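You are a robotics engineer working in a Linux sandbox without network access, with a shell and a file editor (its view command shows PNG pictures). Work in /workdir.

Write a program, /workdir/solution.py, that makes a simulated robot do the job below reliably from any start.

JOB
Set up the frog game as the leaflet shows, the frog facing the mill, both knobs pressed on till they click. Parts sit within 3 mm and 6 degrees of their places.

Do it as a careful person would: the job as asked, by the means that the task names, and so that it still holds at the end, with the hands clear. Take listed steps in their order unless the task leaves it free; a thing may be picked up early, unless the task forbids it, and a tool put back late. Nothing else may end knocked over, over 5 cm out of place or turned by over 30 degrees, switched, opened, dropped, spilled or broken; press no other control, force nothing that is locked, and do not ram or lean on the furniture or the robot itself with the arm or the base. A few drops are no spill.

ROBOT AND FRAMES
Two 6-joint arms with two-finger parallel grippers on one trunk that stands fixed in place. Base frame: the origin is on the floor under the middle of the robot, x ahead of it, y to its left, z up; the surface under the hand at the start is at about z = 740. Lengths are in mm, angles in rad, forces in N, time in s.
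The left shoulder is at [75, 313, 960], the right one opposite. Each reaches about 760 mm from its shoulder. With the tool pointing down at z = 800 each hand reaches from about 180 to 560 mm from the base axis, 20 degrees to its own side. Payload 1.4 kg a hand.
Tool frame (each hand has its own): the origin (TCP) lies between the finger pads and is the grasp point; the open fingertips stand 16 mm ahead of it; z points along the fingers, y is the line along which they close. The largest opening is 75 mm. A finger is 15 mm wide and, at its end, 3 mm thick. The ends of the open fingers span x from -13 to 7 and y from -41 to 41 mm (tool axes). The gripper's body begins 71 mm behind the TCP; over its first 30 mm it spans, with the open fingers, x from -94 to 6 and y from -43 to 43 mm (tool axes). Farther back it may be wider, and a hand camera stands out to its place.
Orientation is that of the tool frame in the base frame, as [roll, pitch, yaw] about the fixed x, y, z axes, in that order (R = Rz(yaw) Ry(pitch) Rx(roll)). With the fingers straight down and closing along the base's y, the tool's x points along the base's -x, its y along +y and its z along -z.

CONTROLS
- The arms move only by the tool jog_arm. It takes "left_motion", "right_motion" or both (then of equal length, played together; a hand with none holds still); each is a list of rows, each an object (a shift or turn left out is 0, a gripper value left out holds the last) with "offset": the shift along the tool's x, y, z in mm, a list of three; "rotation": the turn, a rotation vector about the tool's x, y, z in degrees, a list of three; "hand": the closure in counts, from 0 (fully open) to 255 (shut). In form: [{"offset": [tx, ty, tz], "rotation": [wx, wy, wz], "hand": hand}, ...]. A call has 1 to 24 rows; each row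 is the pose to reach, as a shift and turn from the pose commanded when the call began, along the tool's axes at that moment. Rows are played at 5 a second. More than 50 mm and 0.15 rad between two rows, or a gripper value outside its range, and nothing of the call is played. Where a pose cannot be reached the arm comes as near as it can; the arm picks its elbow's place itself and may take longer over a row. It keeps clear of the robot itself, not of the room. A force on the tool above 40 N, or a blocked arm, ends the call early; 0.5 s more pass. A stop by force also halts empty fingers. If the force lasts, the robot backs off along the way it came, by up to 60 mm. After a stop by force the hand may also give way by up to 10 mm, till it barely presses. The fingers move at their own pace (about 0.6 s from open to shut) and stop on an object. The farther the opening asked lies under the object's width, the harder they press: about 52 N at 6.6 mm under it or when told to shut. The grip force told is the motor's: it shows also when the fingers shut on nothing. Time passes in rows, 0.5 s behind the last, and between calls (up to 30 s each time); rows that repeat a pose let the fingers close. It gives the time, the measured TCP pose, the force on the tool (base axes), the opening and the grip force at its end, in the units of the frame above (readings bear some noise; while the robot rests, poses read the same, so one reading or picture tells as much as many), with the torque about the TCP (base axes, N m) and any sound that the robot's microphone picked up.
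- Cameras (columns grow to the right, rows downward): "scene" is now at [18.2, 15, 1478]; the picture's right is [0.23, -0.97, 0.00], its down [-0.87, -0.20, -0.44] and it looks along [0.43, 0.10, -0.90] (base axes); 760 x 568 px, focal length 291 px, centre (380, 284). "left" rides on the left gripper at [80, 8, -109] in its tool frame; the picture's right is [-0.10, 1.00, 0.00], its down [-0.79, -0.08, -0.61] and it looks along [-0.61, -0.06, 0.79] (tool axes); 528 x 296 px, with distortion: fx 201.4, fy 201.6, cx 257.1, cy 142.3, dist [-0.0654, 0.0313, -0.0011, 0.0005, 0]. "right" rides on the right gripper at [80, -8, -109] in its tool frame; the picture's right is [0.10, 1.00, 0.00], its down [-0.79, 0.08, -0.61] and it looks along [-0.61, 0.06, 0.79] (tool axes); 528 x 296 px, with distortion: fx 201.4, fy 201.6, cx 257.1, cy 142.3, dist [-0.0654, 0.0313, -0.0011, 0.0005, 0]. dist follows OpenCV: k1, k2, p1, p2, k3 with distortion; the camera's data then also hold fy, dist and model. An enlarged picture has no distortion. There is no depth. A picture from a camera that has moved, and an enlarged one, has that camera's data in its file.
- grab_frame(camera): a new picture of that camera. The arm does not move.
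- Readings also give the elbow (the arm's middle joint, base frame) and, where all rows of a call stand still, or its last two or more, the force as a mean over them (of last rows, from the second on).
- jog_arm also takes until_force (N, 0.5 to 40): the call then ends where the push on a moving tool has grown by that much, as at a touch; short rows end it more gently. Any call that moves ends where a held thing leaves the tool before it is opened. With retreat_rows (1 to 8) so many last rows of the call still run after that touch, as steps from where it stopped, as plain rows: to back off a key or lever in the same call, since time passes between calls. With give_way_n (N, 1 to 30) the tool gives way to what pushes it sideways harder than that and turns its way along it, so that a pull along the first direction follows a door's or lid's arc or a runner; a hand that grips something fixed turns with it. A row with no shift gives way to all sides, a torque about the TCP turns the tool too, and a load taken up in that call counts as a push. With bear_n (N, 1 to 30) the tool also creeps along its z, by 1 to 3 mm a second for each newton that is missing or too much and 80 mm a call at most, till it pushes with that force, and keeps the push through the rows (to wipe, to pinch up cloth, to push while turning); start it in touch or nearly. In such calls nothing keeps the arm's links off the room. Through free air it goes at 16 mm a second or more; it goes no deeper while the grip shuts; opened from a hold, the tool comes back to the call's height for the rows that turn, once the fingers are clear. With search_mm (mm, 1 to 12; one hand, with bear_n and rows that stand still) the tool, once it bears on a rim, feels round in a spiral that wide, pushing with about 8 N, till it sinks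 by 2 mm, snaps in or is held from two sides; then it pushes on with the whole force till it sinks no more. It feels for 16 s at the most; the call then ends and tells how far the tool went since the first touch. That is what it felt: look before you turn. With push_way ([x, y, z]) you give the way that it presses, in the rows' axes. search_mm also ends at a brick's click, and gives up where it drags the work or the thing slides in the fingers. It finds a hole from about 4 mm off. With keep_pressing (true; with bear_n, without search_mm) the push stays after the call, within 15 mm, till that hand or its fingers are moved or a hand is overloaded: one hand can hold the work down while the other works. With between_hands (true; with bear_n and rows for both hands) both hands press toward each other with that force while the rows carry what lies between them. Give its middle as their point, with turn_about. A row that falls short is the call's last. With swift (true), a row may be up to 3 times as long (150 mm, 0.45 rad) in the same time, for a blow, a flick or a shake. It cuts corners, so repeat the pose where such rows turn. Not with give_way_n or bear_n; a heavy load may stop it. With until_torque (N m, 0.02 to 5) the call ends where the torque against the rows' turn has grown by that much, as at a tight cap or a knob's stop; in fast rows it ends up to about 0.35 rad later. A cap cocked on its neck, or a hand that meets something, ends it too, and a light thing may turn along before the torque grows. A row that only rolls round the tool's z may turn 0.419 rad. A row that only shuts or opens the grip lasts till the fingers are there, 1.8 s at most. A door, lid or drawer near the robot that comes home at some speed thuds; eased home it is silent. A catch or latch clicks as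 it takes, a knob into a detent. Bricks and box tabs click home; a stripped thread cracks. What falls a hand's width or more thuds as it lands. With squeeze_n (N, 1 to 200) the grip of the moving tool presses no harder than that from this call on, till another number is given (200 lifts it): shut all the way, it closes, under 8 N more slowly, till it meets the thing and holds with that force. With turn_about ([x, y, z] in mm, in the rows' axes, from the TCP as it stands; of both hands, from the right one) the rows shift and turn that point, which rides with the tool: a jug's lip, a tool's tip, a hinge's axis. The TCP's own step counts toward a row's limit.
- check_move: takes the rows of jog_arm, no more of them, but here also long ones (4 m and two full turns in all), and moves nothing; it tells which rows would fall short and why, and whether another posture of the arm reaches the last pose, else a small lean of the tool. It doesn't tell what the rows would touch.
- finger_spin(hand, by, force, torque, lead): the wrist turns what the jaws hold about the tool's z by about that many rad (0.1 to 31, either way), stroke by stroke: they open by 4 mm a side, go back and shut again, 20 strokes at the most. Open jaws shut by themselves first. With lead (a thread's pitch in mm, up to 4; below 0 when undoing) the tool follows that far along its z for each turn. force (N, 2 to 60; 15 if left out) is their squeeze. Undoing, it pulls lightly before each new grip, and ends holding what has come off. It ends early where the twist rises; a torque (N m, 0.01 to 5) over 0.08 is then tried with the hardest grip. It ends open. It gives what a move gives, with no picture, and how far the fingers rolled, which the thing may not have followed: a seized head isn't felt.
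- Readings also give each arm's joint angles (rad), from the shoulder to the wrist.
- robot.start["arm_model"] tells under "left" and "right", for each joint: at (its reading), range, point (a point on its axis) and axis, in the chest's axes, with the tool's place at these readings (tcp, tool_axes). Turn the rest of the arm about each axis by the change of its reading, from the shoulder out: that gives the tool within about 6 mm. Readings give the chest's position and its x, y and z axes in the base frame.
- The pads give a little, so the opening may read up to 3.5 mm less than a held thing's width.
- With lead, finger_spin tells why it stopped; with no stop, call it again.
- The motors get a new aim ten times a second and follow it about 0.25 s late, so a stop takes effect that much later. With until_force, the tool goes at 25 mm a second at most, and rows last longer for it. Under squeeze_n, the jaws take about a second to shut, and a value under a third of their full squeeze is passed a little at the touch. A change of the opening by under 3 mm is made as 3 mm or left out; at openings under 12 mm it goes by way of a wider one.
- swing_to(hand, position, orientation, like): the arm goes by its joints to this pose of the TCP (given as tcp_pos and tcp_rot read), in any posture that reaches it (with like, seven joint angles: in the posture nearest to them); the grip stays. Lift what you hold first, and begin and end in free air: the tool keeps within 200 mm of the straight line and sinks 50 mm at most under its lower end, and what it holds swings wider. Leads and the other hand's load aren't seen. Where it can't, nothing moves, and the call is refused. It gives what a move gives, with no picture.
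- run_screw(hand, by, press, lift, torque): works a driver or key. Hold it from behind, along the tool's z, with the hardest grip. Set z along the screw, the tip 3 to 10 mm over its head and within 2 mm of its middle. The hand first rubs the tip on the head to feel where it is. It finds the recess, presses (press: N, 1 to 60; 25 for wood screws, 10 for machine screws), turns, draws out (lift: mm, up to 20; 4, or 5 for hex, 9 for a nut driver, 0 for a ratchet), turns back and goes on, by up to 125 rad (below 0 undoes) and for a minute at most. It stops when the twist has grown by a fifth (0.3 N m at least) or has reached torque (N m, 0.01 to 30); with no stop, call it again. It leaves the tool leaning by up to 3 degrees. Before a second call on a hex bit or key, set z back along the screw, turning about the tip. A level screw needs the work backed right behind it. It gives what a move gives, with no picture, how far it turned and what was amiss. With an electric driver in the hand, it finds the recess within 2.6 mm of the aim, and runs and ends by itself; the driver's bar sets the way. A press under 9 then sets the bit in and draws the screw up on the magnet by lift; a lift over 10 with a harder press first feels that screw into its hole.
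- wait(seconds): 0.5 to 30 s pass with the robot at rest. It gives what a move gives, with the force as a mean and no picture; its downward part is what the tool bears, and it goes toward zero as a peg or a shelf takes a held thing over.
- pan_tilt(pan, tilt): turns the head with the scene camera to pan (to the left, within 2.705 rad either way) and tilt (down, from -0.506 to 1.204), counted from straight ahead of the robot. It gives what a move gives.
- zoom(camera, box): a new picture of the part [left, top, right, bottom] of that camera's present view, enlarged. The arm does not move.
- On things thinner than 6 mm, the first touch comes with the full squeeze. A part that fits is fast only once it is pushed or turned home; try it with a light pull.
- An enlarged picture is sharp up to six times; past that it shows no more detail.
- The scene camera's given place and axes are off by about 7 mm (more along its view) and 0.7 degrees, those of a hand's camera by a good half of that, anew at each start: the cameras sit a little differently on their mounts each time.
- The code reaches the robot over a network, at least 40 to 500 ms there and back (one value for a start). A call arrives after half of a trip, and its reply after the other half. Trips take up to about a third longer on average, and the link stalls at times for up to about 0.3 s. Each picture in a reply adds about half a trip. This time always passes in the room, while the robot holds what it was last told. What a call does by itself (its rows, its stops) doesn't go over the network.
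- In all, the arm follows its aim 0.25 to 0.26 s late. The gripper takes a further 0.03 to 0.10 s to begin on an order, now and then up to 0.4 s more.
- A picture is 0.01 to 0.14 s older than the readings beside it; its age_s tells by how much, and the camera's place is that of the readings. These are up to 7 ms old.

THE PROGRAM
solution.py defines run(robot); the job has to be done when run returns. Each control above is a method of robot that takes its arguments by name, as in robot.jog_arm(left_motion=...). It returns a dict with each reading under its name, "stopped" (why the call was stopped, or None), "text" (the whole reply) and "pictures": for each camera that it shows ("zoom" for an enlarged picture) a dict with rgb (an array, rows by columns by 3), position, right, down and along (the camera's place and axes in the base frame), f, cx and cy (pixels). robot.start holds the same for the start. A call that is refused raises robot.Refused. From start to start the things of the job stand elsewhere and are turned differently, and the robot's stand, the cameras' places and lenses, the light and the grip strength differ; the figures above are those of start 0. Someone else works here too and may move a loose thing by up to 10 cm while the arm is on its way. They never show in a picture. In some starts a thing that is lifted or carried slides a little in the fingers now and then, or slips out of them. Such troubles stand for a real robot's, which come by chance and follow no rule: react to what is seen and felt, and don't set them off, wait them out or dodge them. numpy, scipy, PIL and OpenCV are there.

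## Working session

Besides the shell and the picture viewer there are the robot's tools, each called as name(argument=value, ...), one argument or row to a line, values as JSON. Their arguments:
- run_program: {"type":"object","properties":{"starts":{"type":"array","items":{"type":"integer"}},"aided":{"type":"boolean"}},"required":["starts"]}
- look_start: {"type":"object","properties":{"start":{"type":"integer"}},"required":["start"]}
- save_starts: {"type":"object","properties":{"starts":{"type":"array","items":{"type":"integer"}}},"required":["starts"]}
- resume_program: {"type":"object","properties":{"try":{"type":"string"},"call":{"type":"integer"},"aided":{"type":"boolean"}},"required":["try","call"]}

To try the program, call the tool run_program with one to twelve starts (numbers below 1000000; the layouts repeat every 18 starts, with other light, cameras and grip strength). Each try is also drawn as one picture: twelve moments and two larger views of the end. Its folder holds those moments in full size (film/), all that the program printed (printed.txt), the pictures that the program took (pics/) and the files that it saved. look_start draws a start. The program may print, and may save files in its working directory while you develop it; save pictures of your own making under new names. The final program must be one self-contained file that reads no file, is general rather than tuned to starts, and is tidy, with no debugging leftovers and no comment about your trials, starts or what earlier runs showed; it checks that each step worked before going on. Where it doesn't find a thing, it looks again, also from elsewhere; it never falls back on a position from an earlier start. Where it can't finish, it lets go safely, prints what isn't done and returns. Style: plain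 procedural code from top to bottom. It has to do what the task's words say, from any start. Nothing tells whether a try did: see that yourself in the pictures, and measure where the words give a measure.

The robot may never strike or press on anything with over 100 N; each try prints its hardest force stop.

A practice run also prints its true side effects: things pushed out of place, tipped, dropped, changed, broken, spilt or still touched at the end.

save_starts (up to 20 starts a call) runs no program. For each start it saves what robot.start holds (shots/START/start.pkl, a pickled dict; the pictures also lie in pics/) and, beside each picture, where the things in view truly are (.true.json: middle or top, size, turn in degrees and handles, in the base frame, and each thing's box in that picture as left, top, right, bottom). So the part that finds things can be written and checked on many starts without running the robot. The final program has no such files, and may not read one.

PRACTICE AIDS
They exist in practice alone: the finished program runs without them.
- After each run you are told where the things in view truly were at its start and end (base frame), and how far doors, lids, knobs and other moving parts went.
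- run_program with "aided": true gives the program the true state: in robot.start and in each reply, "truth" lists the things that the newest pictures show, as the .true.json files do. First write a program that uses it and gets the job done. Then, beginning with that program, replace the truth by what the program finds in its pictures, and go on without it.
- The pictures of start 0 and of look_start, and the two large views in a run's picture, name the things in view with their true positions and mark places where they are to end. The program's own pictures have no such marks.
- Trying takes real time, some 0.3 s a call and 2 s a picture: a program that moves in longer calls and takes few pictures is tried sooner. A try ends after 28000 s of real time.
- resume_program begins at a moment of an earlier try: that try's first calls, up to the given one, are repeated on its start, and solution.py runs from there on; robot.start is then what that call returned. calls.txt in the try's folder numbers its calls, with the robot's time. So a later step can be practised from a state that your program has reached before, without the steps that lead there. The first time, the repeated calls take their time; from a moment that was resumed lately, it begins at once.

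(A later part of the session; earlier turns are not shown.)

```bash
cd /workdir; sed -n 1346,1828p dev/final_try.py | head -c 29990
```

```text
UNSEEN = (solid([box((200, 900), (-600, 600), (TABLE, TABLE + 115))], 60), np.eye(4))
# How a way may leave either of its ends: how far the tool goes back along itself, then up, and in toward the shoulder.
WAYS_OFF = [(0, 0, 0), (0, 50, 0), (0, 110, 0), (0, 60, 90), (0, 180, 0), (60, 70, 0), (0, 130, 160), (100, 150, 60), (0, 260, 60)]
DETOURS = sorted(itertools.product(WAYS_OFF, WAYS_OFF), key=lambda ends: np.sum(np.multiply(ends, (2, 1, 1))))


def obstacles(but=None):
    bodies = [(part["kind"]["hull"], part["pose"]) for part in known_parts(but)] + furniture() + [ROBOT_PLATE]
    if "board" in WORLD:
        unseen = {part["name"] for part in missing_parts()} - {but and but["name"]}
        bodies += [(KINDS[name]["hull"], WORLD["board"] @ place) for name, place in open_places() if name in unseen]
    if "leaflet" in WORLD:
        bodies.append((WORLD["leaflet"], np.eye(4)))
    return bodies if "board" in WORLD else bodies + [UNSEEN]


def clearance(points, bodies, enough=25.0, floor=TABLE):
    """About how far the points stay from the bodies and the table; more than enough is not told."""
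    low, high = points.min(axis=0), points.max(axis=0)
    least = min(enough, low[2] - floor)
    for shape, frame in bodies:
        middle, half = apply(frame, shape["middle"]), np.abs(frame[:3, :3]) @ shape["half"] + max(least, 0)
        if (middle - half < high).all() and (middle + half > low).all():
            near = points[(np.abs(points - middle) < half).all(axis=1)]
            if len(near):
                least = min(least, -depth_in(shape, apply(inverse(frame), near)).max())
    return least


def way_off(hand, joints, back, rise, inward):
    """The joint readings on a way that leads the tool back along itself, then up and, if it is far out, in."""
    tool = arm_chain(hand, joints)[1] @ pose(-back * Z)
    out = (tool[:3, 3] - shoulder(hand)) * (1, 1, 0)
    tools = [tool] * (back > 0) + [shifted(tool, rise * Z - np.clip(np.linalg.norm(out) - 400, 0, inward) * unit(out))] * (rise > 0)
    return [np.clip(joints_for(hand, tool, 0, 0.35)[0], JOINT_LOW + 0.05, JOINT_HIGH - 0.05) for tool in tools]


def route(hand, goal, opening):
    """Joint readings along a free way to the goal, for the arm and what it holds; None if there is no such way."""
    arm, other = ARMS[hand], ARMS[OTHER[hand]]
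    points = hand_points(hand, opening)
    if arm["part"]:
        points = np.vstack([points, apply(arm["hold"], arm["part"]["kind"]["points"])])
    bodies = obstacles(arm["part"]) + arm_bodies(OTHER[hand], other["joints"], other["opening"])
    beside = spine(OTHER[hand], other["joints"])

    def room_at(joints):
        tool = tool_at(hand, joints)
        return tool[:3, 3], min(clearance(apply(tool, points), bodies), elbow_room(spine(hand, joints), beside))

    start, best = arm["joints"], (0.7, None)
    ends = [room_at(start), room_at(goal)]

    @functools.cache
    def lack_of_room(a, b):
        worst = 0.0
        for joints in np.linspace(a, b, 2 + int(np.abs(np.subtract(b, a)) @ [30, 25, 20, 12, 10, 7]))[1:]:
            if worst < best[0]:
                position, room = room_at(joints)
                wanted = min(25, *(there + 0.15 * np.linalg.norm(position - end) - 2 for end, there in ends))
                worst = max(worst, (wanted - room) / max(wanted, 1.5))
        return worst

    for first, last in DETOURS if ends[1][1] > -1 else []:
        way = [start] + way_off(hand, start, *first) + way_off(hand, goal, *last)[::-1] + [goal]
        lacks = [lack_of_room(tuple(a), tuple(b)) for a, b in zip(way, way[1:])]
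        best = min(best, (max(lacks), way[1:]), key=lambda option: option[0])
        if best[0] == 0:
            break
    return best[1]


def travel(hand, tool, opening=None):
    arm = ARMS[hand]
    if opening is not None and abs(opening - arm["opening"]) > 3:
        set_fingers(hand, opening)
    way = route(hand, joints_at(hand, tool), arm["opening"])
    if not way and ARMS[OTHER[hand]]["watching"] and not arm["watching"]:
        park(OTHER[hand])
        way = route(hand, joints_at(hand, tool), arm["opening"])
    if not way:
        raise Setback("the %s arm has no free way" % hand)
    arm.update(sag=np.zeros(6), watching=False)
    play({hand: paced(hand, way, 30 if arm["part"] else 40) + way[-1:] * 2})
    miss = np.linalg.norm(tool_at(hand)[:3, 3] - tool[:3, 3])
    if miss > 25:
        hold_still(hand)
        raise Setback("the %s arm fell short" % hand)


def park(hand):
    tool = upright_tool((250, 520 * SIDES[hand], 985), 0.3 * SIDES[hand], 0.1)
    if np.linalg.norm(tool_at(hand)[:3, 3] - tool[:3, 3]) > 40:
        travel(hand, tool)


def insight(view, part, frame, others):
    """How closely a camera would fix the part's pose: the inverse of its twist's covariance."""
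    others = [body for body in others if body[0] is not HAND_CAMERAS.get(view["camera"])]
    points, normals, _ = seen_edges(view, bodies_of(part, frame), 0, others, 120)
    rates = np.einsum("pk,pkj->pj", normals, pixel_rates(view, points, frame[:3, 3]))
    return rates.T @ rates / 4


def view_from(hand, tool):
    return dict(ARMS[hand]["mount"], pose=tool @ ARMS[hand]["mount"]["pose"], camera=hand)


def lookouts(hand, spot):
    """The tool poses within the arm's reach from which its camera looks at a spot past the fingers."""
    tools = []
    for bearing, slope, aside in box(*map(np.radians, (np.arange(0, 360, 20), (15, 28, 42), (-25, 0, 25)))):
        tool = upright_tool(spot, bearing + aside, 1.19 - slope)
        sight = rot_z(bearing) @ rot_y(slope) @ X
        tools += [shifted(tool, -distance * sight - tool[:3, :3] @ LENS) for distance in (240, 320, 420)]
    tools = np.array(tools)
    return tools[(reach(hand, tools)[1] > 15) & (tools[:, 0, 3] > 190)]


def watch(hand, part, scenes, postures=()):
    """Sends the hand to where its camera adds most to what is seen of the part.

    Each scene is a pose of the part, the view that there already is of it, and the other arm's joint readings then.
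    The hand keeps clear of the other arm as it is now, in these scenes, and in the further postures.
    """
    other, things, hull = OTHER[hand], obstacles(part), part["kind"]["hull"]
    postures = [ARMS[other]["joints"], *postures, *(joints for _, _, joints in scenes)]
    beside = np.vstack([spine(other, joints) for joints in postures])
    keep_off = [body for joints in postures for body in arm_bodies(other, joints, WIDEST)]
    keep_off += [(hull, part["pose"])] + [(hull, frame) for frame, _, _ in scenes]
    hiding = [things + arm_bodies(other, joints, ARMS[other]["opening"]) for _, _, joints in scenes]
    known = [np.linalg.inv(spread_of(3, 3) ** 2) + insight(view, part, frame, bodies) for (frame, view, _), bodies in zip(scenes, hiding)]
    scale = np.r_[np.ones(3), 0.5 * hull["radius"] ** 2 * np.array([1, 1, len(part["kind"]["twins"]) < 24])]
    options = []
    for tool in lookouts(hand, apply(scenes[0][0], hull["middle"])):
        joints = reach(hand, tool)[0]
        points, own = apply(tool, hand_points(hand, WIDEST)), arm_bodies(hand, joints, WIDEST)
        links = np.vstack([apply(frame, outer_points(shape)) for shape, frame in own[-2:]])
        room = min(clearance(points, things, 30) + 20, clearance(points, keep_off, 70), clearance(links, keep_off, 40) + 30,
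                   elbow_room(spine(hand, joints), beside) + 5)
        if room > 42:
            doubts = [np.linalg.inv(before + insight(view_from(hand, tool), part, frame, bodies + own))
                      for before, (frame, _, _), bodies in zip(known, scenes, hiding)]
            options.append((np.mean([np.sqrt(np.diag(doubt) @ scale) for doubt in doubts]) - room / 200, tool))
    for cost, tool in sorted(options, key=lambda option: option[0])[:4]:
        if route(hand, joints_at(hand, tool), WIDEST):
            travel(hand, tool, WIDEST)
            ARMS[hand]["watching"] = sight_board(hand) or not ARMS[other]["part"]
            if ARMS[hand]["watching"]:
                return


def inspect(part):
    """Makes out how a part lies with a hand's camera as well as the scene camera."""
    hand = "left" if part["pose"][1, 3] > 0 else "right"
    watch(hand, part, [(part["pose"], WORLD["overview"], ARMS[OTHER[hand]]["joints"])])
    views = watchers_views(corners_of(part), 30) + [scene_view(corners_of(part), 30)]
    ray, fits = unit((part["pose"] - views[-1]["pose"])[:3, 3]), []
    for shift in (0, -18, 18, -36):
        if all(share < 0.82 for _, share, _, _ in fits):
            frame, share = fit_part(part, shifted(part["pose"], shift * ray), views, [spread_of(2, 1.5), spread_of(6, 6)])
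            fits.append((share + 0.06, share, frame, part))
    part["pose"] = None
    if not (note_best(recognise(views, [part], fits), views) and look_closer(part)):
        part.update(pose=None, place=None)
    park(hand)


def search():
    """Looks for missing parts from elsewhere: with the hands' cameras, above all where the scene camera cannot see."""
    things = obstacles()
    spots = np.array([spot + (level_under(spot) + 12) * Z for spot in box(np.arange(170, 800, 25), np.arange(-640, 641, 25), [0])])
    worth = np.where(hidden(spots, WORLD["overview"]["pose"][:3, 3], things), 1.0, 0.04)

    def in_sight(hand, tool):
        view = view_from(hand, tool)
        seen = in_picture(view, spots, 25) & (np.linalg.norm(spots - view["pose"][:3, 3], axis=1) < 480)
        seen[seen] = ~hidden(spots[seen], view["pose"][:3, 3], things + fingers_at(tool, WIDEST) + [(HAND_BODY, tool)])
        return seen

    for hand, side in 2 * list(SIDES.items()):
        for _ in range(2):
            if missing_parts():
                tools = [upright_tool((x, side * y, z), yaw, lean) for x, y, z, yaw, lean
                         in DICE.uniform((240, 0, 900, -2.5, -0.4), (700, 560, 990, 2.5, 0.8), (400, 5))]
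                tools = [tool for tool in tools if reach(hand, tool)[1] > 20 and clearance(apply(tool, hand_points(hand, WIDEST)), things, 30) > 29]
                tool = max(tools, key=lambda tool: worth @ in_sight(hand, tool))
                worth[in_sight(hand, tool)] *= 0.1
                travel(hand, tool, WIDEST)
                sight_board(hand)
                find_parts(hand_view(hand))
        park(hand)


@functools.cache
def holds_of(name):
    """All ways to hold a part of this name: the tool's poses in its frame, the widths, and how much each is disliked."""
    kind = KINDS[name]
    holds = [(pose(point, rotation_onto(Y, line)) @ upright_tool(ORIGIN, flip, lean) @ pose(-PAD - shallow * Z), width, dislike + shallow / 6)
             for point, line, width, dislike in kind["grips"] for flip in (0, np.pi) for shallow in (0, 7)
             for lean in np.radians(np.arange(-178, 180, 6))]
    holds = [hold for hold in holds if any(clearance(apply(hold[0], hand_points("left", min(WIDEST, hold[1] + margin))),
                                                     [(kind["hull"], np.eye(4))], 4, -999) >= 1 for margin in (22, 12))]
    tools, widths, dislikes = map(np.array, zip(*holds))
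    return {"tools": tools, "widths": widths, "dislikes": dislikes}


def station(part, holds, poses, rise, slack_needed, skews=(0,), room=2.5):
    """A choice of poses at which the part may be taken or left, with a cost for each hand, hold and pose from reach alone.

    With skews (degrees) the fingers may also come askew and turn the part as they shut.
    """
    options = [(motion((0, 0, 0, 0, 0, np.radians(skew)), apply(frame, part["kind"]["hull"]["middle"])) @ frame @ twin, frame, abs(skew))
               for frame in poses for skew in skews for twin in part["kind"]["twins"]]
    frames, poses, askew = map(np.array, zip(*options))
    tools = frames[None] @ holds["tools"][:, None]
    lowest = np.array([[7, 0, 16, 1], [-3.5, 0, 16, 1], [105, 0, -119, 1], [90, 0, -104, 1], [-96, 0, -68, 1]])
    able = (tools[..., 2, 2] < -0.1) & (np.abs(tools[..., 2, 1]) < (0.95 if "panel" in part["name"] else 0.6))
    able &= (tools[..., 2, :] @ lowest.T).min(axis=-1) > TABLE + room - 2
    lean = np.arcsin(np.clip(-tools[able][:, 2, 0], -1, 1))
    askew = askew[np.nonzero(able)[1]]
    costs = np.full((2,) + able.shape, np.inf)
    for side, hand in enumerate(SIDES):
        joints, slack = reach(hand, tools[able])
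        slack = np.minimum(slack, reach(hand, pose(rise * Z) @ tools[able])[1])
        cost = (np.maximum(45 - slack, 0) / 24) ** 2 + ((lean - 0.2) / 0.6) ** 2 + (joints[:, 4] / 1.2) ** 2 + (joints[:, 5] / 2.5) ** 2
        costs[side][able] = np.where(slack > slack_needed, cost + askew / 6 + (askew / 14) ** 2, np.inf)
    return {"part": part, "holds": holds, "poses": poses, "frames": frames, "costs": costs, "least": costs.min(axis=2),
            "bodies": obstacles(part), "exits": {}, "room": room}


def way_out(hand, tool, width, own, bodies, needed):
    """The best way for the open hand to and from a hold on one body, with the needed room to the others: (cost, opening, that way's shift)."""
    best = (np.inf, None, None)
    for margin, dislike in ((22, 0.0), (12, 0.8)):
        opening = min(WIDEST, width + margin)
        points = apply(tool, hand_points(hand, opening))
        at_hold = clearance(points, bodies, 12, TABLE - 1.5)
        if at_hold < needed or clearance(points, [own], 4, 0) < 1:
            continue
        for upward, length in ((0.4, 75), (0.0, 75), (1.0, 60), (0.2, 40)):
            way, room = length * unit(upward * Z - (1 - upward) * tool[:3, 2]), at_hold
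            if dislike + 15 / length + ((12 - room) / 4) ** 2 >= best[0] or reach(hand, shifted(tool, way))[1] < 4:
                continue
            rises = (12, 30, 60) if points[:, 2].min() + way[2] < TABLE + 100 else ()
            for shift in [share * way for share in (0.15, 0.35, 0.6, 1)] + [way + rise * Z for rise in rises]:
                if room >= needed:
                    room = min(room, clearance(points + shift, bodies, 12))
                    room *= clearance(points + shift, [own], 4, 0) >= 1
            if room >= needed:
                best = min(best, (dislike + 15 / length + ((12 - room) / 4) ** 2, opening, way), key=lambda option: option[0])
    return best


def checked(place, side, hold):
    """Whether the cost of the cheapest pose for this hand and hold already counts the room; if not, it does from now on."""
    option = place["costs"][side, hold].argmin()
    if (side, hold, option) in place["exits"]:
        return True
    tool, own = place["frames"][option] @ place["holds"]["tools"][hold], (place["part"]["kind"]["hull"], place["poses"][option])
    found = place["exits"][side, hold, option] = way_out(list(SIDES)[side], tool, place["holds"]["widths"][hold], own, place["bodies"], place["room"])
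    place["costs"][side, hold, option] += found[0]
    place["least"][side, hold] = place["costs"][side, hold].min()
    return False


def cheapest(places):
    """The cost, hand and hold that serve all these stations best, as far as is known."""
    totals = sum(place["least"] for place in places) + places[0]["holds"]["dislikes"]
    side, hold = np.unravel_index(totals.argmin(), totals.shape)
    return totals[side, hold], side, hold


def best_move(places, limit=np.inf):
    """The cheapest hand and hold with room at all these stations, or None if that would cost more than the limit."""
    while True:
        cost, side, hold = cheapest(places)
        if not cost < limit:
            return None
        if all(checked(place, side, hold) for place in places):
            break
    holds, ends = places[0]["holds"], []
    for place in places:
        option = place["costs"][side, hold].argmin()
        _, opening, way = place["exits"][side, hold, option]
        ends.append({"frame": place["frames"][option], "opening": opening, "exit": way})
    return {"cost": cost, "hand": list(SIDES)[side], "hold": holds["tools"][hold], "width": holds["widths"][hold], "ends": ends}


def free_spots(part, avoid=()):
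    """A few spots on the table, apart from each other, with the most room for the part and a hand."""
    bodies = obstacles(part) + list(avoid)
    ring = lathe([(part["kind"]["hull"]["half"][:2].max(), z) for z in (5, 25)] + [(1, 15)], sides=10)
    options = []
    for spot in box(np.arange(260, 621, 30), np.arange(-510, 511, 30), [TABLE]):
        distance = min(np.linalg.norm((spot - shoulder(hand))[:2]) for hand in SIDES)
        room = clearance(ring + spot, bodies, 70, 0)
        if room > 18:
            options.append((room - abs(distance - 380) / 4 - np.linalg.norm(spot - part["pose"][:3, 3]) / 12, spot))
    spots = []
    for _, spot in sorted(options, key=lambda option: -option[0]):
        if len(spots) < 5 and all(np.linalg.norm(spot - other) > 100 for other in spots):
            spots.append(spot)
    return spots


def table_poses(kind, spots, rests):
    return [shifted(stance, spot) for spot in spots for stance in stances_of(kind, rests)]


def rack_poses(part):
    """A panel's poses in the rack's free slots."""
    slots = [WORLD["rack"] @ pose((0, y, SLOT_FLOOR)) for y in SLOTS if "rack" in WORLD]
    return [slot @ pose(rotation=rot_z(angle + (part["name"] == "back panel") * np.pi / 2)) for slot in slots for angle in (0, np.pi)
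            if all(np.linalg.norm((other["pose"] - slot)[:3, 3]) > 30 for other in known_parts(part))]


def tipped_rests(kind):
    """The part upright, and tipped only so far that it falls back upright when let go."""
    sizes = np.ptp(kind["hull"]["corners"], axis=0)
    tips = [turn(way * axis * min(0.5, 0.4 * np.arctan(width / sizes[2]))) for axis, width in ((X, sizes[1]), (Y, sizes[0])) for way in (1, -1)]
    return kind["rests"][:1] + [grounded(kind, pose(rotation=tip)) for tip in tips]


def pick_station(part, holds):
    """The station at which a part is taken; holds like those that have let it down before cost more."""
    round_or_flat = part["name"] == "knob" or "panel" in part["name"]
    poses = [part["pose"]] + [part["pose"] @ HALF_TURN] * bool(part["name"] == "back panel" and part["pose"][2, 2] < 0.98)
    place = station(part, holds, poses, 30, 5, (0,) if round_or_flat else np.arange(-25, 26, 5))
    for hand, hold in part["tried"]:
        alike = np.einsum("hij,tij->ht", holds["tools"][:, :3, :3], (part["kind"]["twins"] @ hold)[:, :3, :3]).max(axis=1) > 2.85
        for key in ("costs", "least"):
            place[key][list(SIDES).index(hand), alike] += 1.5
    return place


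def by_way_of(start, poses, end, limit=np.inf):
    """The first of the cheapest two moves from one station to another with a stop at one of these poses; None if none is under the limit."""
    stops, best = [station(start["part"], start["holds"], [frame], 30, 15) for frame in poses], None
    for stop in sorted(stops, key=lambda stop: cheapest([start, stop])[0] + cheapest([stop, end])[0]):
        onward = cheapest([stop, end])[0]
        first = onward < limit and best_move([start, stop], limit - onward)
        second = first and best_move([stop, end], limit - first["cost"])
        if second:
            best, limit = first, first["cost"] + second["cost"]
    return best


def unlike_moves(place, hand, most=14):
    """The cheapest few moves of one hand that have room at a station and are unlike each other."""
    place = dict(place, costs=place["costs"].copy(), least=place["least"].copy(), exits=dict(place["exits"]))
    place["least"][list(SIDES).index(OTHER[hand])] = np.inf
    moves = []
    while len(moves) < most and (move := best_move([place])):
        apart = place["holds"]["tools"][:, None] - place["part"]["kind"]["twins"] @ move["hold"]
        place["least"][:, np.linalg.norm(apart[..., :3, :] / (1, 1, 1, 18), axis=(2, 3)).min(axis=1) < 0.5] = np.inf
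        moves.append(move)
    return moves


@functools.cache
def tools_in_air(hand):
    """Tool poses of all turns, well within the hand's reach, in the free air between both arms."""
    tools = np.tile(np.eye(4), (20000, 1, 1))
    tools[:, :3, :3], tools[:, :3, 3] = Rotation.random(len(tools), 1).as_matrix(), DICE.uniform((330, -100, 960), (520, 100, 1090), (len(tools), 3))
    return tools[joints_for(hand, tools)[1] > 35]


def plan_meeting(part, giving, takings):
    """How the other hand can take the part out of one hold in mid-air, by one of these moves; None if it cannot."""
    giver, taker, twins = giving["hand"], OTHER[giving["hand"]], part["kind"]["twins"]
    frames, fingers = tools_in_air(giver) @ inverse(giving["hold"]), fingers_at(giving["hold"], giving["width"])
    takings = [dict(taking, hold=twin @ taking["hold"]) for taking in takings if taking["hand"] == taker for twin in twins[::1 + len(twins) // 9]]
    for taking in sorted(takings, key=lambda taking: taking["cost"] + 4 * taking["hold"][:3, 2] @ giving["hold"][:3, 2]):
        if clearance(apply(taking["hold"], hand_points(taker, taking["width"])), fingers, 5, -999) < 4:
            continue
        joints, slacks = zip(*(reach(move["hand"], frames @ move["hold"]) for move in (giving, taking)))
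        costs = np.where(np.min(slacks, axis=0) > 30, np.sum(np.square(joints)[..., 3:] / (2, 1, 5), axis=(0, 2)), np.inf)
        for k in [k for k in np.argsort(costs)[:8] if costs[k] < np.inf]:
            if elbow_room(spine(giver, joints[0][k]), spine(taker, joints[1][k])) < 8:
                continue
            ways = [way_out(move["hand"], frames[k] @ move["hold"], move["width"], (part["kind"]["hull"], frames[k]),
                            obstacles(part) + arm_bodies(other["hand"], joints_at(other["hand"], frames[k] @ other["hold"]), other["width"]), 3)
                    for move, other in ((giving, taking), (taking, giving))]
            ends = [{"frame": frames[k], "opening": opening, "exit": way} for _, opening, way in ways]
            if ways[0][0] + ways[1][0] < np.inf:
                return dict(taking, cost=taking["cost"] + costs[k] + ways[0][0] + ways[1][0], ends=ends[1:] + taking["ends"], release=ends[0])
    return None


def by_both_hands(start, end):
    """The cheapest pick at one station from which the other hand can take over the part for another station; None if there is none."""
    takings, best = [move for hand in SIDES for move in unlike_moves(end, hand)], (np.inf, None)
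    for giving in sorted((move for hand in SIDES for move in unlike_moves(start, hand)), key=lambda move: move["cost"]):
        taking = giving["cost"] + 3 < best[0] and plan_meeting(start["part"], giving, takings)
        if taking and giving["cost"] + taking["cost"] < best[0]:
            best = (giving["cost"] + taking["cost"], dict(giving, takings=takings))
    return best[1]


def plan_move(part, target, rise):
    """The part's next move: to its target, or, where no good hold serves both ends, to a free spot, or from hand to hand."""
    kind, holds = part["kind"], holds_of(part["name"])
    start, end = pick_station(part, holds), station(part, holds, [target], rise, 14)
    direct, step = best_move([start, end]), None
    limit = direct["cost"] - 4 if direct else np.inf
    if "panel" in part["name"]:
        poses = rack_poses(part) if part["pose"][2, 2] < 0.98 else []
    else:
        poses = table_poses(kind, free_spots(part), kind["rests"][:1]) if limit > 2 else []
    step = by_way_of(start, poses, end, limit)
    if not step and not direct and "panel" not in part["name"]:
        step = best_move([start, station(part, holds, table_poses(kind, free_spots(part)[:2], tipped_rests(kind)), 30, 15)])
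    if not step and not direct:
        direct = by_both_hands(start, end)
        step = not direct and poses and by_both_hands(start, station(part, holds, poses, 30, 15))
    if not step and not direct and part["put off"]:
        step = plan_aside(part)
    return dict(step, final=False) if step else direct and dict(direct, final=True)


def plan_aside(part, avoid=()):
    """A move of the part, lying as it does, to a free spot on the table, clear of the bodies to avoid."""
    holds, poses = holds_of(part["name"]), table_poses(part["kind"], free_spots(part, avoid), [grounded(part["kind"], part["pose"])])
    plan = poses and best_move([pick_station(part, holds), station(part, holds, poses, 30, 15)])
    return plan and dict(plan, final=False)


def touches_on(part, hand, bodies):
    """Tool poses, the most upright first, in which the shut fingers' tips rest on the part's top with room for the hand."""
    skin = part["kind"]["shapes"][0]["skin"]
    tops = apply(part["pose"], skin[:, :3])[skin[:, 3:] @ part["pose"][2, :3] > 0.7]
    tops = tops[tops[:, 2] > tops[:, 2].max() - 4]
    bearing = np.arctan2(*(tops[0] - shoulder(hand))[1::-1])
    # A finger that slips off the far side still hooks the part, so the touch lies toward that side.
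    tops = [tops[np.linalg.norm(tops - top, axis=1) < 14].mean(axis=0) + rot_z(bearing) @ (6 * X) for top in tops[::1 + len(tops) // 12]]
    middle, fingers, options = np.mean(tops, axis=0), hand_points(hand, 0), []
    for aside, lean, roll in box(np.linspace(-1, 1, 9), np.linspace(0.2, 1.3, 12), np.linspace(-1.6, 1.6, 5)):
        tool = upright_tool(ORIGIN, bearing + aside, lean) @ pose(rotation=rot_z(roll))
        tips = apply(tool, box((-3.5, 7), (-2.6, 2.6), [16]))
        tools = np.array([shifted(tool, top - tips[tips[:, 2] < tips[:, 2].min() + 0.5].mean(axis=0)) for top in tops])
        able = np.minimum(reach(hand, tools)[1], reach(hand, pose(40 * Z) @ tools)[1]) > 4
        options += [(4 * lean + abs(roll) + 2 * abs(aside) + np.linalg.norm(tool[:3, 3] - middle) / 15, tool) for tool in tools[able]]
    tools = (tool for _, tool in sorted(options, key=lambda option: option[0]))
    return list(itertools.islice((tool for tool in tools if clearance(apply(tool, fingers), bodies, 6) > 4), 60))


def plan_draw(part):
    """How the shut fingers can press on a part and draw it to where it can be taken, or at least nearer; None if they cannot."""
    points, middle = apply(part["pose"], part["kind"]["points"]), apply(part["pose"], part["kind"]["hull"]["middle"])
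    hand, bodies, ways, plans = "left" if middle[1] > 0 else "right", obstacles(part), [], []
    out, fingers, touches = (middle - shoulder(hand)) * (1, 1, 0), hand_points(hand, 0), touches_on(part, hand, bodies)
    for angle, length, _ in box(np.radians(np.arange(0, 360, 15)), (40, 70, 110, 150), [0]):
        way = length * rot_z(angle) @ unit(out)
        rooms = [clearance(points + share * way, bodies, 50, 0) for share in np.linspace(0, 1, 2 + int(length / 10))]
        if min(rooms[1:]) > min(8, max(rooms[0], -1.5)) - 1 and 230 < (middle + way)[0] and abs((middle + way)[1]) < 580:
            ways.append((abs(np.linalg.norm(out + way) - 380) / 3 - rooms[-1] + length / 12 + DICE.uniform(0, 8), way))
    for _, way in sorted(ways, key=lambda option: option[0]):
        for touch in touches:
            shifts = [way + 40 * Z, 40 * Z, *np.linspace(way, ORIGIN, 1 + int(np.linalg.norm(way) / 12), endpoint=False)]
            tools = np.array([shifted(touch, shift) for shift in shifts])
            if reach(hand, tools)[1].min() > 4 and all(clearance(apply(tool, fingers), bodies, 6) > 3 for tool in tools):
                plans.append({"hand": hand, "hold": inverse(part["pose"]) @ shifted(touch, 4 * Z), "way": way,
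                              "ends": [{"frame": part["pose"], "opening": 0, "exit": 36 * Z}]})
                if best_move([station(part, holds_of(part["name"]), [shifted(part["pose"], way)], 30, 20)]):
                    return plans[-1]
                break
    return plans[0] if plans else None


def landing(hand, poses, rise, twins=True):
    """The best way to leave the held part at one of these poses, as it now sits in the hand; None if there is none."""
    arm = ARMS[hand]
    holds = {"tools": inverse(arm["hold"])[None], "widths": [arm["width"]], "dislikes": np.zeros(1)}
    place = station(arm["part"], holds, poses, rise, 4, room=0.2)
    place["costs"][list(SIDES).index(OTHER[hand])] = np.inf
    if not twins:
        place["costs"][..., 1:] = np.inf
    place["least"] = place["costs"].min(axis=2)
    best = best_move([place])
    return best and best["ends"][0]

# ---------------------------------------------------------------- getting ready, and sliding the board
```

```bash
cd /workdir; sed -n 1,330p src/i_handle.py | grep -v "^\s*log(" | head -c 29900
```

```text
# ---------------------------------------------------------------- taking parts and putting them down

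def holds_something(hand):
    arm = ARMS[hand]
    return arm["opening"] > max(2, arm["width"] - 25)


def measure_hold(hand, watched=True):
    """Finds out from pictures how the part sits in the hand: about as before, or, if a second look agrees, clearly otherwise."""
    arm = ARMS[hand]
    part = arm["part"]
    if not holds_something(hand):
        raise Setback("the %s is not in the hand" % part["name"])
    wobble = 2.5 if part["name"] in ("frog", "knob", "wheel") else 0.3 if "panel" in part["name"] else 0.7
    for _ in range(2):
        views = [hand_view(hand, corners_of(part))] + (watched and watchers_views(corners_of(part)) or [scene_view(corners_of(part))])
        tool = tool_at(hand)
        spreads = [spread_of((1.3 * size, 1, 1.3 * size), (wobble, max(wobble, 1.5 * size), wobble), tool) for size in (1, 3, 10)]
        frame, share = fit_part(part, tool @ arm["hold"], views, spreads, tool[:3, 3])
        if share > 0.5 and np.linalg.norm((frame - tool @ arm["hold"])[:3, 3]) < 12:
            break
    for swing in (-0.5, 0.5, -1, 1, -1.5, 1.5) if share < 0.5 else ():
        swung = tool @ motion((0, 0, 0, 0, swing, 0), PAD) @ arm["hold"]
        other, other_share = fit_part(part, swung, views, spreads[2:], tool[:3, 3])
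        if other_share > max(0.55, share + 0.05):
            frame, share = other, other_share
    if share < 0.4:
        raise Setback("the %s does not sit in the hand as it should" % part["name"])
    arm["hold"], part["pose"] = inverse(tool) @ frame, frame


def lift_for(hand, frame):
    """How far the held part has to rise from this pose to be clear of all around it."""
    part = ARMS[hand]["part"]
    points, bodies = apply(frame, part["kind"]["points"]), obstacles(part)
    return next((lift for lift in range(40, 110, 10) if clearance(points + lift * Z, bodies) > 9), 110)


def come_to(part, plan):
    """Brings the open hand to its hold on the part, looking twice on the way whether the part is still there."""
    hand, start = plan["hand"], plan["ends"][0]
    grip = start["frame"] @ plan["hold"]
    hold = inverse(part["pose"]) @ grip
    travel(hand, shifted(grip, start["exit"]), start["opening"])
    for left, step, within in ((0.4, 14, 2), (0, 8, 1.6)):
        view = hand_view(hand, corners_of(part))
        spreads = [spread_of((shift, shift, rise), (tilt, tilt, shift)) for shift, rise, tilt in ((2.5, 1.2, 0.4), (7, 3, 2))]
        seen, share = fit_part(part, part["pose"], [view], spreads)
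        if left and mistaken(part, [view], share):
            raise Setback("a post was taken for one of the other length")
        if share > 0.45 and np.linalg.norm((seen - part["pose"])[:3, 3]) < (16 if left and share > 0.7 else 8):
            grip, part["pose"] = seen @ hold, seen
        elif left or cover(view, part, part["pose"])[1] > 0.4:
            part.update(pose=None, place=None)
            raise Setback("the %s is no longer where it was seen" % part["name"])
        if left and part["name"] == "knob" and shows_bore(view, part):
            part["pose"] = part["pose"] @ pose(KNOB_HEIGHT * Z, rot_x(np.pi))
            raise Setback("the knob stands on its head")
        ARMS[hand]["leaving"] = start
        move(hand, [shifted(grip, left * start["exit"])], step)
        settle(hand, shifted(grip, left * start["exit"]), within)
    return grip


def grasp(part, plan):
    """Shuts the fingers on the part as planned; returns the tool's pose for that."""
    hand, grip = plan["hand"], come_to(part, plan)
    arm = ARMS[hand]
    if "panel" in part["name"] and plan["width"] > 10:
        # A flat panel's edges are only caught with the fingertips down on what it lies on.
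        play({hand: paced(hand, [pushing(hand, shifted(grip, -2 * Z), -Z)], 3)})
    # The shutting fingers centre the part and turn it flat; in their own plane it stays where it is.
    miss = twist_between(np.eye(4), inverse(tool_at(hand)) @ grip) * (1, 0, 1, 0, 1, 0)
    set_fingers(hand, 0)
    if not -4.5 < arm["opening"] - plan["width"] < (6.5 if part["name"] == "frog" else 3.2):
        part["unsure"] = True
        raise Setback("the fingers did not get the %s as planned" % part["name"])
    part["place"] = None
    arm.update(part=part, hold=motion(miss, np.zeros(3)) @ inverse(plan["hold"]), leaving=None,
               width=max(plan["width"], arm["opening"]))
    return grip


def take(part, plan):
    """Picks the part up and checks how it sits in the hand; if that cannot be made out, it is put back."""
    part["tried"].append((plan["hand"], plan["hold"]))
    hand, grip = plan["hand"], grasp(part, plan)
    part["rested"] = grip @ ARMS[hand]["hold"]
    move(hand, [shifted(grip, 12 * Z), shifted(grip, lift_for(hand, grip @ ARMS[hand]["hold"]) * Z)], 8)
    try:
        measure_hold(hand, False)
    except Setback:
        if holds_something(hand):
            move(hand, [shifted(grip, 3 * Z)], 5)
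            let_go(hand, plan["ends"][0])
            part["pose"] = None
        raise


def hand_over(giver, takings):
    """Holds the part out in mid-air and lets the other hand take it by one of these moves; returns that move."""
    arm, part = ARMS[giver], ARMS[giver]["part"]
    for _ in range(3):
        plan = plan_meeting(part, {"hand": giver, "hold": inverse(arm["hold"]), "width": arm["width"]}, takings)
        if not plan:
            raise Setback("the %s cannot be handed over as it sits in the hand" % part["name"])
        frame = plan["ends"][0]["frame"]
        travel(giver, tool_for(giver, frame))
        settle(giver, tool_for(giver, frame), 2)
        measure_hold(giver, False)
        if np.linalg.norm(corners_of(part) - apply(frame, part["kind"]["hull"]["corners"]), axis=1).max() < 6:
            break
    plan["ends"][0]["frame"] = part["pose"]
    grasp(part, plan)
    arm.update(part=None, leaving=plan["release"])
    back_off(giver)
    park(giver)
    measure_hold(plan["hand"], False)
    return plan


def draw_near(part):
    """Presses on a part that no hold can get at, and draws it to a better spot; returns whether there was a way to."""
    plan = plan_draw(part)
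    if not plan:
        part["unsure"] = True
        return False
    hand, way, tool = plan["hand"], plan["way"], shifted(come_to(part, plan), -4 * Z)
    tools = [shifted(tool, share * way) for share in np.linspace(0, 1, 10)]
    play({hand: paced(hand, [pushing(hand, tool, -4 * Z, apply(tool, 16 * Z))], 3)})
    play({hand: paced(hand, [pushing(hand, tool, 2 * unit(way) - 4 * Z, apply(tool, 16 * Z)) for tool in tools], 8)})
    part["pose"] = shifted(part["pose"], way)
    back_off(hand)
    park(hand)
    part["pose"] = None
    return True


def tool_for(hand, frame):
    return frame @ inverse(ARMS[hand]["hold"])


def bring(hand, frame, points, within=1.0):
    """Takes the held part straight to a pose and lets it rest there, with these points of it that near to their places."""
    move(hand, [tool_for(hand, frame)], 8)
    settle(hand, tool_for(hand, frame), within, apply(ARMS[hand]["hold"], points), 5)


def lead(hand, steps, point=ORIGIN, pace=3.0):
    """Leads the held part through pairs of a pose and the force with which a point of it is to push."""
    play({hand: paced(hand, [pushing(hand, tool_for(hand, frame), force, apply(frame, point)) for frame, force in steps], pace)})


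def let_go(hand, end):
    """Eases the hand, opens it and takes it away from the part."""
    arm = ARMS[hand]
    tool = tool_at(hand)
    play({hand: paced(hand, [pushing(hand, tool)], 4)})
    arm.update(part=None, leaving=end)
    back_off(hand)


def back_off(hand):
    end, tool = ARMS[hand]["leaving"], tool_at(hand)
    set_fingers(hand, end["opening"])
    near = paced(hand, straight(hand, [shifted(tool, 0.3 * end["exit"])], tool), 7)
    play({hand: near + straight(hand, [shifted(tool, end["exit"])], shifted(tool, 0.3 * end["exit"]))})
    ARMS[hand]["leaving"] = None


def set_down(hand, end, sure=True):
    """Leaves the held part on the table, or a panel in its rack."""
    part, frame = ARMS[hand]["part"], end["frame"]
    racked = "panel" in part["name"] and frame[2, 2] > 0.9
    travel(hand, tool_for(hand, shifted(frame, (45 if racked else 30) * Z)))
    if sure or racked:
        measure_hold(hand, False)
    if racked:
        across = WORLD["rack"][:3, 1]
        ARMS[hand].update(end=end, rise=30)
        enter(hand, shifted(frame, 27 * Z), shifted(frame, 12 * Z), ORIGIN, [shift * across for shift in (0, 2, -2, 4, -4)])
    else:
        bring(hand, shifted(frame, 5 * Z), part["kind"]["hull"]["corners"], 2)
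    lead(hand, [(shifted(frame, -Z), -1.5 * Z)])
    let_go(hand, end)
    part["pose"] = frame


# ---------------------------------------------------------------- fitting parts into the game

def hover(hand, frame):
    """Carries the part to a pose near its place, sends the other hand to watch it, and looks at both."""
    arm = ARMS[hand]
    travel(hand, tool_for(hand, frame))
    tools = [tool_for(hand, shifted(arm["end"]["frame"], share * arm["rise"] * Z)) for share in (0.6, 0)]
    scenes = [(tool @ arm["hold"], view_from(hand, tool), joints_at(hand, tool)) for tool in tools]
    watch(OTHER[hand], arm["part"], scenes, [joints_at(hand, shifted(tools[1], arm["end"]["exit"]))])
    settle(hand, tool_for(hand, frame), 2.5)
    look_again(hand)


def look_again(hand):
    before = WORLD["board"]
    if not sight_board(hand):
        follow_board()
    if np.linalg.norm((WORLD["board"] - before)[:3, 3]) > 3:
        raise Setback("the board has moved")
    measure_hold(hand)


def poise(hand, frame, points, within=1.0):
    """Lets the held part rest at a pose, and checks by sight that it has not slid in the fingers meanwhile."""
    arm = ARMS[hand]
    for _ in range(4):
        if not landing(hand, [arm["end"]["frame"]], arm["rise"], False):
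            raise Setback("the %s sits askew in the hand" % arm["part"]["name"])
        bring(hand, frame, points, within)
        before = apply(arm["hold"], points)
        measure_hold(hand)
        if np.linalg.norm(apply(arm["hold"], points) - before, axis=1).max() < 1.3 * within:
            return


def miss_of(hand, frame, point=ORIGIN):
    """Where a point of the held part is, counted from where this pose of the part has it."""
    return apply(ARMS[hand]["part"]["pose"], point) - apply(frame, point)


def tilted(rim, foot, corner, shares, back=0.0, depth=0.0, twist=0.0):
    """A part's pose over its socket with one corner of its foot lowest, that far back from the socket's corner and that deep."""
    slopes = np.multiply(shares, 0.05 + 1.4 / np.array(foot[1])) * corner
    return rim @ pose(np.r_[-back * corner, -depth]) @ motion((0, 0, 0, -slopes[1], slopes[0], twist), np.r_[corner * foot[0], 0])


def best_corners(hand, rim):
    """The foot's corners, the one first at which the arm has the most room to tilt the part."""
    arm = ARMS[hand]
    points, bodies, options = hand_points(hand, arm["opening"]), obstacles(arm["part"]), []
    for corner in np.array([(1, 1), (-1, -1), (1, -1), (-1, 1)]):
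        tools = [tool_for(hand, tilted(rim, arm["part"]["kind"]["foot"], corner, 1, 3, depth)) for depth in (5, -14)]
        options.append((min(clearance(apply(tools[0], points), bodies, 10), reach(hand, np.array(tools))[1].min() / 3), corner))
    options.sort(key=lambda option: -option[0])
    return [corner for room, corner in options if room > min(3, options[0][0] - 0.1)]


def without_lift(hand, force, point):
    """The force, with as much more downward push as keeps the soft arm from rising at this point."""
    rates = joint_rates(hand, ARMS[hand]["joints"])
    rates = rates[:3] + np.cross(rates[3:].T, point - tool_at(hand)[:3, 3]).T
    give = rates / STIFFNESS @ rates[2]
    return force - max(0, give @ force) / give[2] * Z


def sink(hand, target, step, force, wiggle):
    """Lets the held part down to its place in steps, so that it never pushes hard; returns how far above it it rests."""
    height, stuck = miss_of(hand, target)[2], 0
    while stuck < 2 and (height > 0.8 or stuck == 0):
        frame = shifted(target, max(0, height - step) * Z)
        twists = (wiggle, -wiggle, 0) if stuck else (0,)
        lead(hand, [(frame @ pose(rotation=rot_z(twist)), -force * (1 + stuck) * Z) for twist in twists], pace=4)
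        before, height = height, miss_of(hand, target)[2]
        stuck = stuck + 1 if before - height < 1.2 or height < 0.8 else 0
    lead(hand, [(shifted(target, max(0, height) * Z), -0.7 * Z)])
    measure_hold(hand)
    return miss_of(hand, target)[2]


def into_socket(hand, target):
    """Dips one corner of the foot into the socket, slides it against both walls there, and rights the part as it sinks."""
    foot = ARMS[hand]["part"]["kind"]["foot"]
    rim = shifted(target, (WORLD["board"][2, 3] - target[2, 3]) * Z)
    corners = best_corners(hand, rim)
    dip = min((0.05 + 1.4 / size) * (size - 2.5) for size in foot[1])
    hover(hand, tilted(rim, foot, corners[0], 1, 3, -14))
    for corner in (corners * 4)[:4]:
        point, walls, away = np.r_[corner * foot[0], 0], rim[:3, :2] * corner, -0.025 * corner[0] * corner[1]
        poise(hand, tilted(rim, foot, corner, 1, 3, -4), [point, -point])
        for deeper in (0, 1.5, 3):
            if miss_of(hand, rim, point)[2] > 1.2 - dip:
                lead(hand, [(tilted(rim, foot, corner, 1, 3, dip + deeper), -0.8 * Z)])
        # Each step: the shares of the tilt, how much deeper, the twist, and the pushes toward both walls and down.
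        into_corner = [(1, 0, 0, 0, 0, 0.8), (1, 0, 0, 2.6, 0.5, 0.8), (1, 0, 0, 0.8, 2.6, 0.8), (1, 0.5, 0, 2.4, 0.8, 1.2), (1, 2, 0, 0.8, 0.8, 2)]
        along_wall = [((1, 0), 0, away, 0.3, 0.7, 1), ((1, 0), 1, away, 0.3, 0.3, 1.5), ((1, 0), 1, -away, 1.5, 0.3, 1.5), ((1, 0), 2, 0, 0.7, 0, 2)]
        for steps in (into_corner, along_wall):
            depth = max(dip - 1, -miss_of(hand, rim, point)[2])
            if steps is into_corner or depth < dip + 2.5 or foot[1][1] < 2 * foot[0][1]:
                lead(hand, [(tilted(rim, foot, corner, shares, 0, depth + deeper, twist),
                             without_lift(hand, walls @ push - down * Z, apply(rim, point)))
                            for shares, deeper, twist, *push, down in steps], point)
        if sink(hand, target, 3.5, 2.5, 0.03) < 3:
            return
        lead(hand, [(ARMS[hand]["part"]["pose"], 0 * Z), (shifted(rim, 8 * Z), 0 * Z)], pace=5)
        look_again(hand)
    raise Setback("the %s does not go into its socket" % ARMS[hand]["part"]["name"])


def enter(hand, above, below, point, nudges):
    """Lowers the held part lightly from one pose to another till a point of it gets there, if need be a little aside."""
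    for nudge in nudges:
        poise(hand, shifted(above, nudge), [point], 0.9)
        lead(hand, [(shifted(below, nudge), -0.5 * Z)], point, 2.0)
        measure_hold(hand)
        miss = miss_of(hand, below, point)
        if miss[2] < 0.45 * (apply(above, point) - apply(below, point))[2] and np.linalg.norm(miss[:2]) < 4:
            return
        lead(hand, [(shifted(above, nudge), 0 * Z)])
        look_again(hand)
    raise Setback("the %s does not go in" % ARMS[hand]["part"]["name"])


def into_forks(hand, target):
    hover(hand, shifted(target, 34 * Z))
    poise(hand, shifted(target, 28 * Z), [ORIGIN], 0.9)
```

```bash
cd /workdir; sed -n 331,500p src/i_handle.py | grep -v "^\s*log(" | head -c 29900
```

```text
    across = WORLD["board"][:3, 1]
    enter(hand, shifted(target, 18 * Z), shifted(target, 7 * Z), ORIGIN, [0 * across, 0 * across, 1.5 * across, -1.5 * across])
    if sink(hand, target, 4, 1, 0.01) > 3.5:
        raise Setback("the wheel does not go all the way down")
    # The axle has play along its length, so the wheel is shifted to the middle before it is let go.
    for _ in range(3):
        aside = miss_of(hand, target) @ across
        if abs(aside) < 0.7:
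            break
        settle(hand, shifted(tool_at(hand), -aside * across), 0.5, [ORIGIN], 3)
        measure_hold(hand)


def down_grooves(hand, target, across):
    """Lets a panel down between its posts. An end that has missed its groove wedges; lifted and swept across, it finds the groove."""
    for sweep in (4, 5, 6, 0):
        if sink(hand, target, 5, 1.5, 0.01) < 3:
            return
        lead(hand, [(shifted(target, 32 * Z + side * sweep * across), ORIGIN) for side in (0, 1, -1, 0)], pace=2)
    raise Setback("the %s does not go all the way down" % ARMS[hand]["part"]["name"])


def into_grooves(hand, target):
    """Sets a panel's ends into their posts' grooves, one after the other, and lets it down."""
    back = ARMS[hand]["part"]["name"] == "back panel"
    end = 135 * Y * np.sign(tool_for(hand, np.eye(4))[1, 0]) * -1 if back else 95 * X
    along = target[:3, :3] @ unit(end)
    across, tops = np.cross(Z, along), np.array([TALL, TALL if back else SHORT]) - POST_DEPTH

    def held(first, second, shift):
        slope = (second - first) / (2 * np.linalg.norm(end))
        return motion(np.r_[first * Z + shift * along, slope * across], apply(target, end)) @ target

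    high = max(tops[0] + 3, tops[1] + 17)
    hover(hand, held(tops[0] + 15, high + 12, -2))
    enter(hand, held(tops[0] + 3, high, -1.3), held(tops[0] - 6, high - 9, 0), end,
          [0 * across, 0 * across, 1.5 * across, -1.5 * across, -1.5 * along])
    low = min(tops[0] - 8, tops[1] + 3)
    move(hand, [tool_for(hand, held(low + 2, tops[1] + 5, 0))], 5)
    look_again(hand)
    enter(hand, held(low, tops[1] + 3, 0.8), held(low - 5, tops[1] - 6, 0.8), -end,
          [0 * along, 1.2 * along, along + 1.5 * across, along - 1.5 * across, 2.5 * along])
    down_grooves(hand, target, across)


def press_home(hand, seat):
    """Presses the held knob down ever harder till it clicks; returns whether it did."""
    WORLD["heard"] = ""
    for force in (4, 10, 15, 20, 25, 30, 34):
        try:
            lead(hand, [(seat, -force * Z)], pace=2.5)
        except Setback:
            break
        if WORLD["heard"] or np.linalg.norm(miss_of(hand, seat)) > 6 + force:
            break
    lead(hand, [(seat, -3 * Z), (seat, -Z)], pace=2.5)
    return "snap" in WORLD["heard"] or "click" in WORLD["heard"]


def onto_peg(hand, target):
    """Sets the knob on its post's peg and presses it home. Once it is down it is not lifted: it would take the post along."""
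    knob = ARMS[hand]["part"]
    hover(hand, shifted(target, 26 * Z))
    post = min((part for part in PARTS if part["name"] == "tall post" and part["place"] is not None),
               key=lambda part: np.linalg.norm(part["pose"][:3, 3] - target[:3, 3]))
    top = apply(post["pose"], box((-12, 12), (-12, 12), (TALL - 35, TALL + 12)))
    views = watchers_views(top) + [hand_view(hand, top)]
    seen, share = fit_part(post, post["pose"], views, [spread_of(1.5, 0.7)], target[:3, 3])
    seat = shifted(target, apply(seen, TALL * Z) - target[:3, 3]) if share > 0.5 else target
    enter(hand, shifted(seat, 14 * Z), shifted(seat, 4 * Z), ORIGIN, [ORIGIN, ORIGIN] + [1.2 * way for way in (X, Y, -X, -Y)])
    for _ in range(2):
        if not knob["clicked"]:
            knob["clicked"] = press_home(hand, seat)
    if not knob["clicked"]:
        measure_hold(hand)
        if np.linalg.norm(miss_of(hand, seat)) > 4:
            raise Setback("the knob does not go onto its peg")


FITTINGS = {"wheel": (into_forks, 38), "back panel": (into_grooves, 108), "side panel": (into_grooves, 102), "knob": (onto_peg, 27)}
BELOW = {"wheel": ("mill",), "back panel": ("tall post",), "side panel": ("tall post", "short post"),
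         "knob": ("tall post", "back panel", "side panel")}


def underlies(lower, spot, name, place):
    """Whether a part at one spot has to be there before another goes into its place: it is below it, on its side of the board."""
    return lower in BELOW.get(name, ()) and spot[1, 3] * place[1, 3] >= 0


def choose_part(name, place):
    """The loose part for a place, freshly measured.

    Those that were put off come last. Of the others it is one that was handled before, else the one nearest to a part that
    is hemmed in, or to the place.
    """
    near = next((part["pose"] for part in known_parts() if part["put off"] > 2), WORLD["board"] @ place)
    part = min(loose_parts(name), key=lambda part: (part["put off"], not part["chosen"], np.linalg.norm((part["pose"] - near)[:3, 3])))
    part["chosen"] = True
    if part["unsure"]:
        inspect(part)
    elif not look_closer(part):
        part["pose"] = None
    if part["pose"] is None:
        raise Setback("the %s is no longer where it was seen" % name)
    return part


def work_on(name, place):
    """One move toward filling a place of the game: a part goes into it, or is set down where it can be taken better."""
    fitting, rise = FITTINGS.get(name, (into_socket, 35))
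    part = choose_part(name, place)
    if part["place"] is not None:
        return
    plan = plan_move(part, WORLD["board"] @ place, rise)
    if not plan:
        if not (part["put off"] and draw_near(part)):
            part["put off"] += 1
        return
    take(part, plan)
    if "takings" in plan:
        plan.update(hand_over(plan["hand"], plan["takings"]))
    hand = plan["hand"]
    end = landing(hand, [plan["ends"][1]["frame"]], rise if plan["final"] else 30)
    if not end:
        raise Setback("the %s sits askew in the hand" % name)
    if plan["final"]:
        ARMS[hand].update(end=end, rise=rise)
        try:
            fitting(hand, end["frame"])
        except Setback:
            for other in PARTS:  # a part that is drawn out again may take along what it rested on
                other["unsure"] |= other["place"] is not None and underlies(other["name"], other["place"], name, place)
            raise
        let_go(hand, landing(hand, [end["frame"]], 0, False) or end)
        part.update(pose=end["frame"], place=place)
        for other in PARTS:
            other["put off"] = min(other["put off"], 2) * (other["place"] is None)
    else:
        set_down(hand, end)
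        part["tried"].pop()
    park(hand)
    follow_board()
    if ARMS[OTHER[hand]]["watching"]:
        sight_board(OTHER[hand])
    if np.abs(part["pose"][2, :3]).max() < 0.999 or not look_closer(part):
        part.update(pose=None, place=None)
    park(OTHER[hand])


def fetch_board():
    """Sets aside the parts that lie where the board is to slide, and draws it near."""
    length = WORLD["board"][0, 3] - WORK_X
    swept = (solid([box((-BOARD_HALF[0] - length - 25, BOARD_HALF[0]), (-BOARD_HALF[1] - 5, BOARD_HALF[1] + 5), (-40, 40))], 60), WORLD["board"])
    for part in known_parts():
        if part["place"] is None and clearance(apply(part["pose"], part["kind"]["points"]), [swept], 25, 0) < 10:
            plan = plan_aside(part, [swept])
            if not plan:
                raise Setback("the %s is in the board's way and cannot be moved" % part["name"])
            take(part, plan)
            set_down(plan["hand"], plan["ends"][1])
            part["tried"].pop()
            park(plan["hand"])
    pull_board()
```

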